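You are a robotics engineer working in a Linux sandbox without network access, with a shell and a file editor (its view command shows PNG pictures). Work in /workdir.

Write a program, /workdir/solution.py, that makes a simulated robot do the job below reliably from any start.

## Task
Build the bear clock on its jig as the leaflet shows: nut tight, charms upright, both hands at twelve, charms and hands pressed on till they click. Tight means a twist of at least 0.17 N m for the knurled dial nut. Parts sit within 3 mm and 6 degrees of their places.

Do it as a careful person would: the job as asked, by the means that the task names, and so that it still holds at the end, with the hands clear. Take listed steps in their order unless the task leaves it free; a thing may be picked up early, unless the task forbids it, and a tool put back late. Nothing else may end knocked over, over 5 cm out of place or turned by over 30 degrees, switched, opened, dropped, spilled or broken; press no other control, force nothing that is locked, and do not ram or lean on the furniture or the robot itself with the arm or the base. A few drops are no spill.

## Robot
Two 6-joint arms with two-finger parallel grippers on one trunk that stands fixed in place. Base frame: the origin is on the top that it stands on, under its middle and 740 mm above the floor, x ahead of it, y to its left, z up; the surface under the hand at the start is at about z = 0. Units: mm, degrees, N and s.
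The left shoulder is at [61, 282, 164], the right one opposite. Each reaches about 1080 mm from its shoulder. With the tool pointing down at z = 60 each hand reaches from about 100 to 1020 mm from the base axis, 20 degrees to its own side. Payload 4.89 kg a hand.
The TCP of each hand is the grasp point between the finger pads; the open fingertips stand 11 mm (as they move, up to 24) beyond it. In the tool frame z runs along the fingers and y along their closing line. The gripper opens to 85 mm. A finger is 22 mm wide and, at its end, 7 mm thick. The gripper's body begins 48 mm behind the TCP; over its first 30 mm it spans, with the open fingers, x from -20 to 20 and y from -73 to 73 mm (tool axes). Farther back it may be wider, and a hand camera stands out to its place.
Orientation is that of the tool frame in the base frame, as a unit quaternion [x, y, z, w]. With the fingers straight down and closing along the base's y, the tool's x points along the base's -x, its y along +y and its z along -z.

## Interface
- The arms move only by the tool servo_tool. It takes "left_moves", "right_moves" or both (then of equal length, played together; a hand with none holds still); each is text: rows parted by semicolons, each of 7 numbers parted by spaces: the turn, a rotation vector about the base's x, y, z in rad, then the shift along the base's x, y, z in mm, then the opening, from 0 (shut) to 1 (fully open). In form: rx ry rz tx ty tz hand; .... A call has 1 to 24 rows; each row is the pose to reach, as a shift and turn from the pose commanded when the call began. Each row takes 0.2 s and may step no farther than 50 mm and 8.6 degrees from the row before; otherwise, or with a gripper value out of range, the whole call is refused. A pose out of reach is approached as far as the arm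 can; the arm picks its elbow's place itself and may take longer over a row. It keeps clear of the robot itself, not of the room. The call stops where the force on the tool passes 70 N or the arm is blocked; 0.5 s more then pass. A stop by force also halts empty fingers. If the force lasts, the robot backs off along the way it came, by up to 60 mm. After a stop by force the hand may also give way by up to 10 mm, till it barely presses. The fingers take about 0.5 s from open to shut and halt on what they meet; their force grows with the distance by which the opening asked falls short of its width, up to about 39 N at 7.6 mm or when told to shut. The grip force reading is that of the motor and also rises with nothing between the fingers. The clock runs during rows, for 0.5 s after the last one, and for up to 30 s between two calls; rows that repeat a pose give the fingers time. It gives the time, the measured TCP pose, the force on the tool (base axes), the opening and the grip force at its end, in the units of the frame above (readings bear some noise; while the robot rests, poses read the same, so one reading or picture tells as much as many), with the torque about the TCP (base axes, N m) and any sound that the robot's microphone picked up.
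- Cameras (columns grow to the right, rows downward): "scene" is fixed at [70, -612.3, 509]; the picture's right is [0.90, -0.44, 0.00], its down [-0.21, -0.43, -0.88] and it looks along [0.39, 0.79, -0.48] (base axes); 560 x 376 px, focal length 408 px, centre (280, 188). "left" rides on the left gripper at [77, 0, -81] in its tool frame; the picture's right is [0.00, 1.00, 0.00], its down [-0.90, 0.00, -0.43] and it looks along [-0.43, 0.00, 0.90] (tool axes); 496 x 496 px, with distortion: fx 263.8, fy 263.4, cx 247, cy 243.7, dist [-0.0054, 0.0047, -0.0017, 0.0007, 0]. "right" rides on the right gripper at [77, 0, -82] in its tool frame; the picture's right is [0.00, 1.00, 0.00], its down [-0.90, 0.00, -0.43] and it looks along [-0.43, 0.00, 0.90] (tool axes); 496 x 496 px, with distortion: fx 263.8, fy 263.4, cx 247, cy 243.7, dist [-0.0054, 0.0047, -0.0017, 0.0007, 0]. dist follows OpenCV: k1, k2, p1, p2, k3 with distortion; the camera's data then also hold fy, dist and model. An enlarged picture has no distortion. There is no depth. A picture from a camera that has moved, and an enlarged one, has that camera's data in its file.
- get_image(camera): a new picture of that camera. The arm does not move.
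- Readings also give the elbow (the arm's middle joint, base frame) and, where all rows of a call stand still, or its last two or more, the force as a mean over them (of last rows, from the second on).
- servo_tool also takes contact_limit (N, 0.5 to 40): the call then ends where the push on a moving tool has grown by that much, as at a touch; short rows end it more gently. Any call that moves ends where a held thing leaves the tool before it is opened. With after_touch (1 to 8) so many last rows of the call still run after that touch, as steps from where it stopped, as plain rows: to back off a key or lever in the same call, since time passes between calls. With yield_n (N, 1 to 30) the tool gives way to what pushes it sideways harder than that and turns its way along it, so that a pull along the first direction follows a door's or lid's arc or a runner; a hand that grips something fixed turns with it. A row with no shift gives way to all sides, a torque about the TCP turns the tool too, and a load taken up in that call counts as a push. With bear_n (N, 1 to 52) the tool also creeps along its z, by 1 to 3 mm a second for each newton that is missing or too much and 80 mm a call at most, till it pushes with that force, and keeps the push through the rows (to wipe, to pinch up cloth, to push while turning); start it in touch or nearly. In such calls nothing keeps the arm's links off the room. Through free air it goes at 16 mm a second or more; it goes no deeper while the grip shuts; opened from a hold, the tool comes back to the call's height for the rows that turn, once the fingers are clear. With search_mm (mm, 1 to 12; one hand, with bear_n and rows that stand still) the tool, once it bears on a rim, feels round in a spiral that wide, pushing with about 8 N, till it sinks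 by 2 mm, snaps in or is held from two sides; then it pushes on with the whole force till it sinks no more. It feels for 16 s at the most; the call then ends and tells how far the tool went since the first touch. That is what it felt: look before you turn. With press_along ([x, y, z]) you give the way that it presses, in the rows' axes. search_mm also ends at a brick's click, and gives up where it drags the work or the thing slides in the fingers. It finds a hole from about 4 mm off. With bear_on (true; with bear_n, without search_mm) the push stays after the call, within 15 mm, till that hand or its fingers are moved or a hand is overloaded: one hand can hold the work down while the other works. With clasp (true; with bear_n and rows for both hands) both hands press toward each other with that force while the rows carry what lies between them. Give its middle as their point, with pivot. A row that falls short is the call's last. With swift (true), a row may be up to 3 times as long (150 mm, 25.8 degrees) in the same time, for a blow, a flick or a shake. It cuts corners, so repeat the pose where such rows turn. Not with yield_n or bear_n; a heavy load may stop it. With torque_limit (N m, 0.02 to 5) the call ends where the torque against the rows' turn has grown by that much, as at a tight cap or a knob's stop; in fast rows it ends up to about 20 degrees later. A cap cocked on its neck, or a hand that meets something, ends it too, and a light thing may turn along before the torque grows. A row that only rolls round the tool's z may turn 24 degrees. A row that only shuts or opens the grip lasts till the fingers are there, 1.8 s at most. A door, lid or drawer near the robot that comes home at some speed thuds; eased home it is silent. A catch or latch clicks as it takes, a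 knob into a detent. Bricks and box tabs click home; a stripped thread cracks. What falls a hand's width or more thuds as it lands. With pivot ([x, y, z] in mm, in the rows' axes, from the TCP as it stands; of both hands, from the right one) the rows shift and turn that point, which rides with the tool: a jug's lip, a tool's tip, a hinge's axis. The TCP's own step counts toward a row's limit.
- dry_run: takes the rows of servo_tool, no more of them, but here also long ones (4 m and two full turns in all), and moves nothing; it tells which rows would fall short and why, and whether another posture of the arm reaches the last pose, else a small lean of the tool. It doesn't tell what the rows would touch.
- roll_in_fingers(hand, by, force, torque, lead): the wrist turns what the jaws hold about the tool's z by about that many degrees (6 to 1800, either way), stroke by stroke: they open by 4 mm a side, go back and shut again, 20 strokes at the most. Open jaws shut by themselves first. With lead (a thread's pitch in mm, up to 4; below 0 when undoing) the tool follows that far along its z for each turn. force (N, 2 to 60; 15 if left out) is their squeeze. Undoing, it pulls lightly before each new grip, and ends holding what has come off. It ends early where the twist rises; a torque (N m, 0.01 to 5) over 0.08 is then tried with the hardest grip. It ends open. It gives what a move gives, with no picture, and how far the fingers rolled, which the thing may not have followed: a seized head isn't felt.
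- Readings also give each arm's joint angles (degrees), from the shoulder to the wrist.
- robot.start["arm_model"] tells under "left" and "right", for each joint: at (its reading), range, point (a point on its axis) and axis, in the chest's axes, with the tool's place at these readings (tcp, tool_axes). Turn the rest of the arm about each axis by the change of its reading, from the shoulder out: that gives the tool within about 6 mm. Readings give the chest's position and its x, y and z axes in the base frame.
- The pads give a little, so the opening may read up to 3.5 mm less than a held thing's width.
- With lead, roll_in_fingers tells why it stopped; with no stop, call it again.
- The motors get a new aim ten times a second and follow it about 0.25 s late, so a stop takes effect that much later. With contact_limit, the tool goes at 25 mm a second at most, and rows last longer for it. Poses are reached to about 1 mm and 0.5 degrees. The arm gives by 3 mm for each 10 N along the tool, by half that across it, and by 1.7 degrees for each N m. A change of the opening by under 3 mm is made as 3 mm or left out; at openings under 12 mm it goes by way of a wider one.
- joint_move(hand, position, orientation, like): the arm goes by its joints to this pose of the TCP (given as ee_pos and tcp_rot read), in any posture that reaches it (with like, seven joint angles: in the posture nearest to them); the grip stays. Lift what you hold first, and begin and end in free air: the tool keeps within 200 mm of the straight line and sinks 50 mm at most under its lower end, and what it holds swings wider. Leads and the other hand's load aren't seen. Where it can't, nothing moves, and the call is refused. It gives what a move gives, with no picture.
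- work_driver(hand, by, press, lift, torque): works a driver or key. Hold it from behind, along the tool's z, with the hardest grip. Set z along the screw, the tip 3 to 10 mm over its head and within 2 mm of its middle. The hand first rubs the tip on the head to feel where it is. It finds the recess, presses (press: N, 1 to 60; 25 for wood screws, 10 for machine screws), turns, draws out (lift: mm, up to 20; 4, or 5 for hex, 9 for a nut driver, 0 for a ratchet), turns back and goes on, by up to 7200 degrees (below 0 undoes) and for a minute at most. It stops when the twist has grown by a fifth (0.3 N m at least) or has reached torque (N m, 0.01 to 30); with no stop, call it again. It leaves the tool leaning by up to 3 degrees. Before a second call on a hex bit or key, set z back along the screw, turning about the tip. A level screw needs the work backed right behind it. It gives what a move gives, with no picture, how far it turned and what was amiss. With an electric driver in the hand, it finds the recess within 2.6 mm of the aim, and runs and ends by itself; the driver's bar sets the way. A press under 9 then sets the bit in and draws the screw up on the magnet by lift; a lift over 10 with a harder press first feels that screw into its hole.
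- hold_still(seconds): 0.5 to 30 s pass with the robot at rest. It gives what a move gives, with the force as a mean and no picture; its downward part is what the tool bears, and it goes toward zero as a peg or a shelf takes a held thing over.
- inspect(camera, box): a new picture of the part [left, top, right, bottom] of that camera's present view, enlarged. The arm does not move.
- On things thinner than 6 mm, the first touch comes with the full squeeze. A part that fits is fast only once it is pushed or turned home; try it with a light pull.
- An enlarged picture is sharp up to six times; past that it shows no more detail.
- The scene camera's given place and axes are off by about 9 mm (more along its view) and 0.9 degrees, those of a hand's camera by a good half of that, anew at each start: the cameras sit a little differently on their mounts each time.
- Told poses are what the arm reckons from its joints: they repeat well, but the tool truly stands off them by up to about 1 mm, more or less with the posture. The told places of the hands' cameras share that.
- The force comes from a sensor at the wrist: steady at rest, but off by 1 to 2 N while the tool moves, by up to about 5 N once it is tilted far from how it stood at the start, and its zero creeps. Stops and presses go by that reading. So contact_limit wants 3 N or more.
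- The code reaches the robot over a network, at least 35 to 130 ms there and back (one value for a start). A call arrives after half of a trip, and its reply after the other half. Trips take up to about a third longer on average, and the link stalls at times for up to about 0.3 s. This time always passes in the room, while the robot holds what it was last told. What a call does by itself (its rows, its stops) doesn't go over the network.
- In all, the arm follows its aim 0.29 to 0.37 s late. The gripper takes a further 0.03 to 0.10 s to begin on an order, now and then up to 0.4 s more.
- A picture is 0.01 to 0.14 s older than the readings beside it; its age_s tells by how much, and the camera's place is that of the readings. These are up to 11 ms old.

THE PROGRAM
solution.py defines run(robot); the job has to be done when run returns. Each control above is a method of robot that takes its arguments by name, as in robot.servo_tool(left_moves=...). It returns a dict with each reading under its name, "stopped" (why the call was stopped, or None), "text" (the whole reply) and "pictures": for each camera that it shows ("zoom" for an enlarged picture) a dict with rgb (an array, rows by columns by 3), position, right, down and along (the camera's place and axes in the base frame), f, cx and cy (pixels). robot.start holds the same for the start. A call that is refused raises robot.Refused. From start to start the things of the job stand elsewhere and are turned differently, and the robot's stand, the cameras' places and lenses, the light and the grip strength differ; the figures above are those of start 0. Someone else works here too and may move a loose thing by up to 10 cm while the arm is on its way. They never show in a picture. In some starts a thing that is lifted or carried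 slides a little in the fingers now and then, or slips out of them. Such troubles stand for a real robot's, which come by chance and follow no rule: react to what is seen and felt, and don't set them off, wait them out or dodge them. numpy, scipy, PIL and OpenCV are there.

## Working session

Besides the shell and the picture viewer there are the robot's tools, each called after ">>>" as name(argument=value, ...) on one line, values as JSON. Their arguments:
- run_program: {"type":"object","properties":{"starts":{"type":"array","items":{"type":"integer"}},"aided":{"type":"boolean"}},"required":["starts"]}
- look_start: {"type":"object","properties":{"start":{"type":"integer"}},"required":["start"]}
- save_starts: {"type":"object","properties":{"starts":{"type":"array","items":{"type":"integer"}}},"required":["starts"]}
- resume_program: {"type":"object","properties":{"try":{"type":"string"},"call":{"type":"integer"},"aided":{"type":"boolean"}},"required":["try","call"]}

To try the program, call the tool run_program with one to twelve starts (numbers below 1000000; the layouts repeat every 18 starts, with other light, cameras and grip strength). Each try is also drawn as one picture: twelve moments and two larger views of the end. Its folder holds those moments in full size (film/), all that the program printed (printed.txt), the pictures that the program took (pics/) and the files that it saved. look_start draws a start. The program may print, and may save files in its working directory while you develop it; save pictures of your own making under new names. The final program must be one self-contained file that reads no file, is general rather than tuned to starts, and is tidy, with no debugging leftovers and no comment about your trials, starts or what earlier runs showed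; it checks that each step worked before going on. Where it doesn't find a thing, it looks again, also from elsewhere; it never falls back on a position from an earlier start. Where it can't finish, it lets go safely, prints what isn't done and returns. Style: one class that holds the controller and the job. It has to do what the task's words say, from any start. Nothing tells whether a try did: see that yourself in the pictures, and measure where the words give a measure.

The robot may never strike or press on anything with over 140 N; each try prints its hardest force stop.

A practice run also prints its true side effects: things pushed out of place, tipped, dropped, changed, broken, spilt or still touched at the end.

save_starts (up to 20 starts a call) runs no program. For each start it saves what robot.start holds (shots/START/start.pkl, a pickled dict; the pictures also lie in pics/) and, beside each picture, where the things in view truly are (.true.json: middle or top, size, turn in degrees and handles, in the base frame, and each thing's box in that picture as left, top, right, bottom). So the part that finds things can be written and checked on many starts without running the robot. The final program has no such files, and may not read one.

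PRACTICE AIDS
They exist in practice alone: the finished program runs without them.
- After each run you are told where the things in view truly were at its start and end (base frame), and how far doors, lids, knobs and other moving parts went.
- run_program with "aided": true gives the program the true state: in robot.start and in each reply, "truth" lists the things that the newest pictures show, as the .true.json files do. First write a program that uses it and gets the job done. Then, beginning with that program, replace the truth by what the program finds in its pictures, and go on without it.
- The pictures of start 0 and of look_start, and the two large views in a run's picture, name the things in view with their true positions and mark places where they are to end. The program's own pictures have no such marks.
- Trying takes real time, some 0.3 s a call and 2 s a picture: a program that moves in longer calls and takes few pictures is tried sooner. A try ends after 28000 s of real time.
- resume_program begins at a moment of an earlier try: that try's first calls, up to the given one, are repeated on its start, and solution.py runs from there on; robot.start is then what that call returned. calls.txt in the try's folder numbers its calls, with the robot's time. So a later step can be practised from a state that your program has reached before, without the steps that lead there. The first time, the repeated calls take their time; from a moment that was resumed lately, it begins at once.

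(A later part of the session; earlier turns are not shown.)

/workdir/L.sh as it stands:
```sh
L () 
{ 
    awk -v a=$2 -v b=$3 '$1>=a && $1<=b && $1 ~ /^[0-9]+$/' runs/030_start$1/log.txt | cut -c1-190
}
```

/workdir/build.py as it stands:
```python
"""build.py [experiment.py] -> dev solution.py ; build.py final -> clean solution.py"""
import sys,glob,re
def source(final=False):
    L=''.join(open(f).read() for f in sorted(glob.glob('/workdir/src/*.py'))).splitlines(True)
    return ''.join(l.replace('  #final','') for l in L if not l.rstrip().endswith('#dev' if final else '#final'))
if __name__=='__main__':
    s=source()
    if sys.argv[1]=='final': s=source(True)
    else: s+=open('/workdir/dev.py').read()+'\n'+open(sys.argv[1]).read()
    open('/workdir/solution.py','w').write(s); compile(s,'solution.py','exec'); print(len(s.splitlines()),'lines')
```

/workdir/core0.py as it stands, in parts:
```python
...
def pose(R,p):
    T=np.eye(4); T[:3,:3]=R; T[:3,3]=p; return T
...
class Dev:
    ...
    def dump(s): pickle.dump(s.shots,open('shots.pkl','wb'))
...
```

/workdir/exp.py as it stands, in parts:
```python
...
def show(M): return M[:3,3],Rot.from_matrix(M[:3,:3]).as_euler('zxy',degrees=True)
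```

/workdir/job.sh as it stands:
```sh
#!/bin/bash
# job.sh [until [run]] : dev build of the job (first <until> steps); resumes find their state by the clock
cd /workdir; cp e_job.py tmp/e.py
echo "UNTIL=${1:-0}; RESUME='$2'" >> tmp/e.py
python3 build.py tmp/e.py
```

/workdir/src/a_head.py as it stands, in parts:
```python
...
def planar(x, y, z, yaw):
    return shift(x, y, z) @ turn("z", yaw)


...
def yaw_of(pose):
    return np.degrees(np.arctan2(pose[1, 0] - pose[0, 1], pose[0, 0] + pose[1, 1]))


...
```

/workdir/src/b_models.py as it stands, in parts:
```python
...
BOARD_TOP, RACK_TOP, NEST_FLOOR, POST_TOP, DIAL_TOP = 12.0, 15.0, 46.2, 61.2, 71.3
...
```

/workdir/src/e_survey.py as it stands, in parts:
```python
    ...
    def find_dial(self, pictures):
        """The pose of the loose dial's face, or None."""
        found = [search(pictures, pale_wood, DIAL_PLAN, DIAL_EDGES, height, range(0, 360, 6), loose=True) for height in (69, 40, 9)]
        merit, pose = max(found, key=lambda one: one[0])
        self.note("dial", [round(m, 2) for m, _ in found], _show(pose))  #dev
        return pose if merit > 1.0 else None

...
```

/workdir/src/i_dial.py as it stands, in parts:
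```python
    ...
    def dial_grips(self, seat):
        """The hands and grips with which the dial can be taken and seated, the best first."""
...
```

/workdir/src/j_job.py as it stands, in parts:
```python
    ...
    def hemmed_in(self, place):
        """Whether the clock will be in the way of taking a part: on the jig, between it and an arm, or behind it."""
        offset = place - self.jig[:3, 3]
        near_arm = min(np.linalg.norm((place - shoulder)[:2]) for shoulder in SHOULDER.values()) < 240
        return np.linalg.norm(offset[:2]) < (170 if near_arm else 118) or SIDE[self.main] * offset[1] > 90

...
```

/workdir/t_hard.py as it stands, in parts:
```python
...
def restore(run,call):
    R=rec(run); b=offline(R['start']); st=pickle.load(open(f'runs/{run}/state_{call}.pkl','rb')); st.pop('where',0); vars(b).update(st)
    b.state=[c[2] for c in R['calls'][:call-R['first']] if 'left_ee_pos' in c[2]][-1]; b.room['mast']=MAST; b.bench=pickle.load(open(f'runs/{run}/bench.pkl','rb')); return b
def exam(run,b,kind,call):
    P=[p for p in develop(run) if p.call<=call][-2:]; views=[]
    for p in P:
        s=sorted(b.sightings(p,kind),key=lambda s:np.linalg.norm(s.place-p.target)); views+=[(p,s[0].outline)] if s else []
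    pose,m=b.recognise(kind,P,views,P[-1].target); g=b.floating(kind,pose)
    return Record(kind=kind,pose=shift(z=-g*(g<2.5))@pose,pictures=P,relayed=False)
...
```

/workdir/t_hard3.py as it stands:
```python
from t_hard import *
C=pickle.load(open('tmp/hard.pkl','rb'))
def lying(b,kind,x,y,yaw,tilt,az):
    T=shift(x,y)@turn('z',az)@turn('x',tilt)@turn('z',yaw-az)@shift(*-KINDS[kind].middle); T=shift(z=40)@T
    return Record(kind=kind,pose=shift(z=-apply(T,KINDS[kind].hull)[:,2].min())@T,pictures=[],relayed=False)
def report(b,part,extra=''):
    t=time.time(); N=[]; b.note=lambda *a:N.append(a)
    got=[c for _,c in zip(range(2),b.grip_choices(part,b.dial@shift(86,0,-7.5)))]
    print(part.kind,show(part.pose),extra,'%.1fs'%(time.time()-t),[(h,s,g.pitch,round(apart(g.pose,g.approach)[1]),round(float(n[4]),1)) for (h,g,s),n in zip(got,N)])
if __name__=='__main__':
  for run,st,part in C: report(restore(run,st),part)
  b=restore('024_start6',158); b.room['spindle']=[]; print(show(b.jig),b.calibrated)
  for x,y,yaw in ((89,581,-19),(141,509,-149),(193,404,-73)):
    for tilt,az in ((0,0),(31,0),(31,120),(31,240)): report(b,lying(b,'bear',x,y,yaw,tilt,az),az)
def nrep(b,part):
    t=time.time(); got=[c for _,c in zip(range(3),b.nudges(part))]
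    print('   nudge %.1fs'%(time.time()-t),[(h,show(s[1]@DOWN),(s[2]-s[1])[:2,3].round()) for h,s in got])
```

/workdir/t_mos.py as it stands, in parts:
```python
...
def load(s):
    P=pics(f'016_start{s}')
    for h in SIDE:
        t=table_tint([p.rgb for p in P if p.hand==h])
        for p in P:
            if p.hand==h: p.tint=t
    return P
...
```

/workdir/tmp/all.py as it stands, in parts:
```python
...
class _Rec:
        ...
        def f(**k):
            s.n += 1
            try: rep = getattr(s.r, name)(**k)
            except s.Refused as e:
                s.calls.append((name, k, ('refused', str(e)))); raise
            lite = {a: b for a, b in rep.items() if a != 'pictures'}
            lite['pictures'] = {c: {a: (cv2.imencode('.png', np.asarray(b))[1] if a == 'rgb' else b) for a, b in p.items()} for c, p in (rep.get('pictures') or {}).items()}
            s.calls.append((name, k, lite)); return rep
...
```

```bash
cd /workdir && export OMP_NUM_THREADS=1 && cat > t_s1.py <<'E'
from t_hard3 import *
P=pickle.load(open('tmp/d62.pkl','rb'))
b=restore('030_start62',95)
for G in (P,P[:2]):
    t=time.time(); p=b.find_dial(G); print('d62',len(G),p is not None and show(p),round(time.time()-t,1))
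for s in (56,58,62,63,69,70):
    run='030_start%d'%s; st=sorted(int(f.split('_')[-1][:-4]) for f in glob.glob(f'runs/{run}/state_*.pkl'))[1]
    b=restore(run,st); b.note=lambda *a:None; b.room.setdefault('mounted',[])
    seat=planar(*b.jig[:2,3],DIAL_TOP,yaw_of(b.jig))
    t=time.time(); G=[(h,g.hinged,g.drag) for _,(h,g) in zip(range(4),b.dial_grips(seat))]
    print(s,s%18,show(b.dial),G,round(time.time()-t,1))
E
timeout 550 python3 t_s1.py
```

```text
dial [np.float64(1.28), np.float64(1.39), np.float64(1.34)] (187.8 254.6 49.2 yaw -104.0 tilt 21.5)
d62 8 (187.8 254.6 49.2 yaw -104.0 tilt 21.5) 2.2
dial [np.float64(1.23), np.float64(1.29), np.float64(1.24)] (187.9 255.1 49.5 yaw -103.8 tilt 21.7)
d62 2 (187.9 255.1 49.5 yaw -103.8 tilt 21.7) 3.4
56 2 (337.2 636.4 69.9 yaw -106.4 tilt 0.2) [('left', False, 0), ('left', False, 0), ('left', False, 0), ('left', False, 0)] 0.0
58 4 (229.0 640.2 69.9 yaw -90.2 tilt 0.2) [('left', False, 0), ('left', False, 0), ('left', False, 0), ('left', False, 0)] 0.0
62 8 (275.1 613.2 51.9 yaw -83.7 tilt 19.9) [('left', True, 0.3), ('left', True, 0.6)] 0.2
63 9 (241.9 605.4 69.2 yaw -78.4 tilt 0.3) [('left', False, 0), ('left', False, 0), ('left', False, 0), ('left', False, 0)] 0.0
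69 15 (209.4 562.3 70.2 yaw -106.9 tilt 0.2) [('left', False, 0), ('right', False, 0), ('left', False, 0), ('left', False, 0)] 0.0
70 16 (400.0 558.4 69.6 yaw -84.0 tilt 0.1) [('left', False, 0), ('left', False, 0), ('left', False, 0), ('left', False, 0)] 0.0
```

```bash
cd /workdir && sed -n 92,130p src/b_models.py && sed -n 156,209p src/b_models.py && sed -n 213,250p src/c_vision.py
```

```text
# Where a part is taken on the pads: how far behind their tips, and how far aside of their middle.
BITES = ((5, 0), (3.2, 0), (1.5, 0), (3.5, 5), (3.5, -5), (2.2, 8.3), (2.2, -8.3))


def grips_on(outline, height, directions):
    """Ways to grip a part by an outline: the tool's pose on it, the width, the pitch and a cost.

    directions holds a cost for each direction in which the fingers may close.
    """
    grips = []
    for direction, cost in directions.items():
        points = along(outline, 0, 400)[:, :2] @ turn("z", direction)[:2, :2]
        across, depth = points[np.abs(points[:, 0]) <= 11].T
        near, far = across[depth < depth.min() + 0.6], across[depth > depth.max() - 0.6]
        skew = max(0.0, near.min() - far.max(), far.min() - near.max())
        cost += skew + 2.5 * (max(np.ptp(near), np.ptp(far)) < 8)
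        centred = turn("z", direction) @ shift(0, (depth.min() + depth.max()) / 2, height)
        for pitch, (bite, aside) in product(range(-130, 131, 10), BITES) if skew < 6 else ():
            pose = centred @ turn("y", pitch) @ DOWN @ shift(aside, 0, bite - fingertip(np.ptp(depth)))
            grips.append(Record(pose=pose, approach=pose, width=np.ptp(depth), pitch=pitch, plain=aside == 0,
                                cost=cost + (5 - bite + abs(aside)) / 2))
    return grips


def face_grips(height):
    """Ways to grip a hub that lies on its side, by its two faces."""
    poses = [shift(z=height / 2) @ turn("z", direction) @ turn("x", side) @ DOWN @ shift(z=3.5 - fingertip(height))
             for direction, side in product(range(0, 360, 15), (90, -90))]
    return [Record(pose=pose, approach=pose, width=height, pitch=90, plain=False, cost=3.0) for pose in poses]


def askew(grip, roll):
    """The grip, approached with the pads off the part's plane by an angle: shutting them rights the part."""
    pads = shift(z=fingertip(grip.width) - 4)
    return Record(**{**vars(grip), "approach": grip.pose @ pads @ turn("x", roll) @ inverse(pads), "plain": False})


KINDS = {
    "movement": part_model([(rounded_square(28, 3), 2.9, 14.2), (rectangle(10.2, 11.7, (0, 37.7)), 3, 4), *SPINDLE],
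                           (55, 115), (1500, 6500), {90: 0, 270: 0}, details=[SPINDLE]),
    "nut": part_model([(ring(12.35, 36), 0.6, 9.2)], (19, 36), (180, 800), dict.fromkeys(range(0, 360, 15), 0), period=1,
                      front=np.vstack([circle(5.29, 10, 40), circle(11.5, 10, 60)])),
    "bear": part_model([(BEAR, 7.85, 16.3)], (22, 48), (220, 1400), peg=4.8, front=BEAR_FACE),
    "heart": part_model([(HEART, 7.85, 16.3)], (20, 44), (200, 1200), peg=3.8),
    "star": part_model([(STAR, 7.85, 16.3)], (20, 44), (200, 1200), peg=2.8, period=72),
    "hour hand": part_model([(ring(7.97, 28), 0, 9), (HOUR_BLADE, 0.2, 2.7)], (38, 70), (250, 850), ACROSS_BLADE,
                            front=np.vstack([circle(3.05, 9, 20), circle(7.97, 9, 28)]), hub=True),
    "minute hand": part_model([(ring(7.96, 28), 0, 10.8), (MINUTE_BLADE, 0.2, 2.7)], (45, 92), (250, 950), ACROSS_BLADE,
                              front=circle(7.95, 10.8, 28), hub=True)}

# How far above its seat a part first meets what it goes on.
ENTRY = {"movement": 6.0, "nut": 22.5, "bear": 7.5, "heart": 7.5, "star": 7.5, "hour hand": 16.5, "minute hand": 8.0}
THREAD, NUT_TORQUE = 5.7, 0.25
NUT_FLIP = shift(z=9.8) @ turn("x", 180)
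POINTERS = ("hour hand", "minute hand")
CLICKING = ("bear", "heart", "star", *POINTERS)


def ear_grips():
    """Ways to grip the dial across an ear, the best first.

    In a deep grip the rim rests on the edges of the fingers. A dial that lies flat allows only a
    shallow grip, in which it swings as on a hinge; drag is the share by which its far rim then
    follows the ear while that is raised.
    """
    return [Record(ear=ear, hinged=bite < 5, drag=drag,
                   pose=ear @ turn("y", pitch) @ shift(outward) @ turn("z", flip) @ DOWN @ shift(z=bite - fingertip(EAR_WIDTH)))
            for pitch, outward, bite in ((25, 2.1, 13.5), (12, 0.1, 13.0), (0, -1.4, 12.0), (0, 3.6, 4.3))
            for drag in ((0, 0.3, 0.6) if bite < 5 else (0,)) for flip in (0, 180) for ear in EAR_POSES]


def at_ear(grip, change):
    """A change that is given in the frame of the gripped ear, as one of the dial."""
    return grip.ear @ change @ inverse(grip.ear)


def hanging(grip):
    """Points of the dial, in the tool's frame, while it hangs from a hinged grip."""
    return apply(inverse(grip.pose) @ at_ear(grip, turn("y", -88)), DIAL_POINTS)


def spheres_at(points, radius):
    return np.c_[points, np.full(len(points), radius)]


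# Ways of the ear of a dial that swings: up from lying, about the far rim; and down from hanging to
# above its seat, with its back on the far posts.
RAISING = [shift(*apply(turn("y", -angle), [224, 0, 0]) - [224, 0, 0]) for angle in range(4, 89, 4)]
LAYING = [shift(-245, 0, 255), shift(-240, 0, 190)] + [shift(*apply(turn("y", -angle), [215.5 - angle / 3.65, 0, 4.5]) - [217.4, 0, 5.6])
                                                      for angle in range(88, 27, -4)]

def best_quarter(pictures, pose, edges):
    """Of the four quarter turns of a square thing, the one in which the telling edges show best."""
    turned = [pose @ turn("z", 90 * quarter) for quarter in range(4)]
    return max(turned, key=lambda one: fit_pose(pictures, one, printed(edges), [1], FLAT, slack=[0.05] * 6)[1])


def lean_dial(pictures, pose):
    """Shifts and tilts a rough pose of the dial, by narrowing random trials, till its spots have their colours."""
    random, best = np.random.default_rng(0), np.zeros((1, 6))
    points = np.vstack([spots for spots, _ in DIAL_SPOTS])
    weights = np.concatenate([np.full(len(spots), sign / len(spots)) for spots, sign in DIAL_SPOTS])
    fields = [cv2.blur((2 * pale_wood(picture) - 1).astype(np.float32) * (1 - picture.robot), (5, 5)) for picture in pictures]
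    for spread in 0.7 ** np.arange(9):
        changes = random.choice(best, 900) + spread * random.normal(0, [10, 10, 25, 20, 20, 16], (900, 6))
        placed = apply_each(np.array([pose @ twist(change) for change in changes]), points)
        scores = sum(sample(field, project(picture, placed)) @ weights for picture, field in zip(pictures, fields))
        best = changes[np.argsort(-scores)[:20]]
    return pose @ twist(best[0])


def search(pictures, colour, plan, edges, height, yaws, avoid=(), loose=False, calibrate=False):
    """Tries the likeliest places of a large thing against its edges: (merit up to 2, pose).

    All stand flat on the table but the dial, which is loose.
    """
    avoid, best = list(avoid), (0.0, np.eye(4))
    for _ in range(3):
        score, pose = match_plan(pictures, colour, plan, height, yaws, avoid)
        avoid.append((pose, 120))
        pose = lean_dial(pictures, shift(z=height) @ pose) if loose else pose
        pose, agreement, _ = fit_pose(pictures, pose, printed(edges), [14, 9, 6, 4, 3, 2][loose:], FREE if loose else FLAT, calibrate)
        if agreement > (0.5 if loose else 0.35) and score + agreement > best[0]:
            best = score + agreement, pose
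        if best[0] > 1.25:
            break
    return best
```

```bash
cd /workdir && export OMP_NUM_THREADS=1 && for s in 58 61 65 67 69 71; do echo "== $s"; cat runs/030_start$s/printed.txt | cut -c1-150 | head -2; grep -E "NO GRIP|NUDGE" runs/030_start$s/log.txt | head -3 | cut -c1-150; ls runs/030_start$s/state_* | sed 's/.*state_//;s/.pkl//' | sort -n | tail -1; done
```

```text
== 58
Stopped, as the star cannot be brought to its place. Not done: star at 5, star at 8, star at 11, hour hand, minute hand.
done 12 clock 1484.0
603
== 61
Stopped, as the heart cannot be brought to its place. Not done: heart at 10, star at 2, star at 5, star at 8, star at 11, hour hand, minute hand.
done 10 clock 1825.8
798
== 65
The clock is built.
done 17 clock 1202.9
654
== 67
The clock is built.
done 17 clock 1324.5
705
== 69
Stopped, as the minute hand cannot be brought to its place. Not done: minute hand.
done 16 clock 1603.6
 660 1202.4 NO GRIP minute hand (423.6 106.1 7.9 yaw 143.9 tilt 85.2)
 660 1202.4 NUDGE right (374.8 118.3 29.4 yaw -155.0 tilt 44.0) [ 48.3  -12.94   0.  ]
 682 1241.4 NO GRIP minute hand (430.0 103.4 9.9 yaw 144.5 tilt 88.5)
632
== 71
Stopped, as the heart cannot be brought to its place. Not done: heart at 4, heart at 7, heart at 10, star at 2, star at 5, star at 8, star at 11, hour
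done 8 clock 1378.5
 434  787.1 NO GRIP heart (188.9 335.1 1.8 yaw 32.4 tilt 30.1)
 434  787.1 NUDGE left (171.7 354.6 34.0 yaw -120.0 tilt 68.0) [  0. -50.   0.]
 456  839.5 NO GRIP heart (188.8 334.8 2.2 yaw 32.6 tilt 30.4)
426
```

```bash
cd /workdir && export OMP_NUM_THREADS=1 && . ./L.sh; L 58 603 660 | cut -c1-170 | head -20; echo; L 61 798 860 | cut -c1-170 | head -16
```

```text
 603 1094.8 seated star 0.74 (-0.2 -0.0 0.3 yaw -0.3 tilt 0.0)
 603 1094.8 ===== star at 5
 609 1103.5 examined star [175.04 344.65  10.46] 2 0.7 ('(179.7 341.3 1.1 yaw 40.5 tilt 31.7)', np.float64(-0.3))
 609 1103.5 grip right False cost 17.5 dir 146 pitch -30.0 own 7.0
 614 1118.0 standoff 0.0 (179.7 341.3 1.5 yaw 40.5 tilt 31.7) [0. 0. 0.]
 614 1118.0 RECOVER star [179.72 341.33   1.46] None
 626 1135.7 examined star [171.51 341.83  11.58] 2 0.67 ('(179.9 341.3 1.2 yaw 40.4 tilt 32.0)', np.float64(-0.3))
 626 1135.7 grip right False cost 17.5 dir 146 pitch -30.0 own 7.0
 631 1149.6 standoff 0.0 (179.9 341.3 1.5 yaw 40.4 tilt 32.0) [0. 0. 0.]
 631 1149.6 RECOVER star [179.87 341.29   1.47] None
 643 1167.3 examined star [171.73 341.82  11.86] 2 0.7 ('(179.7 340.9 1.7 yaw 40.6 tilt 31.6)', np.float64(0.3))
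 643 1167.3 grip right False cost 17.5 dir 146 pitch -30.0 own 7.0
 647 1179.6 standoff 0.0 (179.7 340.9 1.5 yaw 40.6 tilt 31.6) [0. 0. 0.]
 647 1179.6 RECOVER star [179.71 340.94   1.45] None
 659 1197.3 examined star [175.32 345.02  10.13] 2 0.71 ('(179.6 341.1 1.6 yaw 40.5 tilt 31.8)', np.float64(0.1))
 659 1197.3 grip right False cost 17.5 dir 146 pitch -30.0 own 7.0

 798 1529.9 seated heart 0.94 (-0.0 0.0 0.1 yaw 1.7 tilt 0.0)
 798 1529.9 ===== heart at 10
 804 1540.0 examined heart [110.98 524.57  11.32] 2 0.78 ('(115.7 522.0 0.9 yaw 62.8 tilt 0.0)', np.float64(0.9))
 804 1540.0 grip left False cost 15.72 dir -42 pitch 40.0 own 0.0
 808 1545.4 standoff 0.32 (116.2 522.4 -0.0 yaw 68.5 tilt 0.0) [ 0.55  0.41 -0.  ]
 808 1545.4 RECOVER heart [115.69 521.98   0.  ] None
 820 1562.1 examined heart [112.22 522.17  11.21] 2 0.79 ('(115.5 522.3 0.9 yaw 63.1 tilt 0.0)', np.float64(0.9))
 820 1562.1 grip left False cost 15.8 dir -42 pitch 40.0 own 0.0
 824 1569.3 standoff 0.34 (116.1 522.4 -0.0 yaw 68.8 tilt 0.0) [ 0.6   0.12 -0.  ]
 824 1569.3 RECOVER heart [115.47 522.27   0.  ] None
 836 1586.1 examined heart [112.27 521.85  10.92] 2 0.81 ('(115.6 522.2 0.8 yaw 63.0 tilt 0.0)', np.float64(0.8))
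 836 1586.1 grip left False cost 15.8 dir -42 pitch 40.0 own 0.0
 840 1593.2 standoff 0.36 (116.3 522.3 -0.0 yaw 68.4 tilt 0.0) [ 0.76  0.12 -0.  ]
 840 1593.2 RECOVER heart [115.57 522.19   0.  ] None
 852 1610.0 examined heart [112.09 522.3   11.52] 2 0.79 ('(115.5 522.1 0.7 yaw 63.1 tilt 0.0)', np.float64(0.7))
 852 1610.0 grip left False cost 15.8 dir -42 pitch 40.0 own 0.0
```

```bash
cd /workdir && export OMP_NUM_THREADS=1 && cat > t_s2.py <<'E'
from t_hard3 import *
for run,st,kind,call in (('030_start58',603,'star',609),('030_start61',798,'heart',804),('030_start71',426,'heart',434),('030_start69',632,'minute hand',660)):
    b=restore(run,st); b.unconfirmed=[]; b.note=lambda *a:None
    part=exam(run,b,kind,call); report(b,part); nrep(b,part)
    print('  hemmed',b.hemmed_in(part.pose[:3,3]), show(b.jig))
    if kind=='minute hand':
        pickle.dump(part.pose,open('tmp/side.pkl','wb'))
E
timeout 570 python3 t_s2.py
```

```text
star (179.7 341.1 1.5 yaw 40.1 tilt 32.7)  4.4s [('right', False, -30, 14, 17.1), ('right', False, -30, 14, 18.0)]
   nudge 5.9s [('right', '(167.1 361.0 41.3 yaw 150.0 tilt 32.0)', array([  0., -50.]))]
  hemmed True (305.0 360.7 0.0 yaw -90.1 tilt 0.0)
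heart (115.7 522.0 0.0 yaw 62.8 tilt 0.0)  3.0s [('left', False, 40, 0, 18.5), ('left', False, 40, 0, 18.5)]
   nudge 16.1s [('left', '(142.2 509.0 27.9 yaw 20.0 tilt 44.0)', array([-25.,  43.])), ('left', '(141.4 510.2 34.2 yaw 20.0 tilt 44.0)', array([-25.,  43.])), ('left', '(140.8 514.2 30.3 yaw 15.0 tilt 32.0)', array([-35.,  35.]))]
  hemmed False (254.1 710.1 0.0 yaw -90.0 tilt 0.0)
heart (188.8 335.1 1.8 yaw 32.5 tilt 29.8)  3.8s []
   nudge 4.2s [('left', '(185.9 300.8 35.9 yaw -55.0 tilt 68.0)', array([-25.,  43.]))]
  hemmed True (303.7 360.2 0.0 yaw -89.9 tilt 0.0)
minute hand (423.5 106.1 7.9 yaw 143.9 tilt 85.2)  0.0s [('right', False, 90, 0, 14.6), ('right', False, 90, 0, 14.9)]
   nudge 0.5s [('right', '(374.8 118.3 29.4 yaw -155.0 tilt 44.0)', array([ 48., -13.])), ('right', '(381.2 116.6 34.6 yaw 160.0 tilt 44.0)', array([ 48., -13.])), ('left', '(407.5 20.8 27.3 yaw -55.0 tilt 56.0)', array([13., 48.]))]
  hemmed False (255.9 309.1 0.0 yaw -89.9 tilt 0.0)
```

```bash
cd /workdir && ./job.sh
```

```text
2053 lines
```

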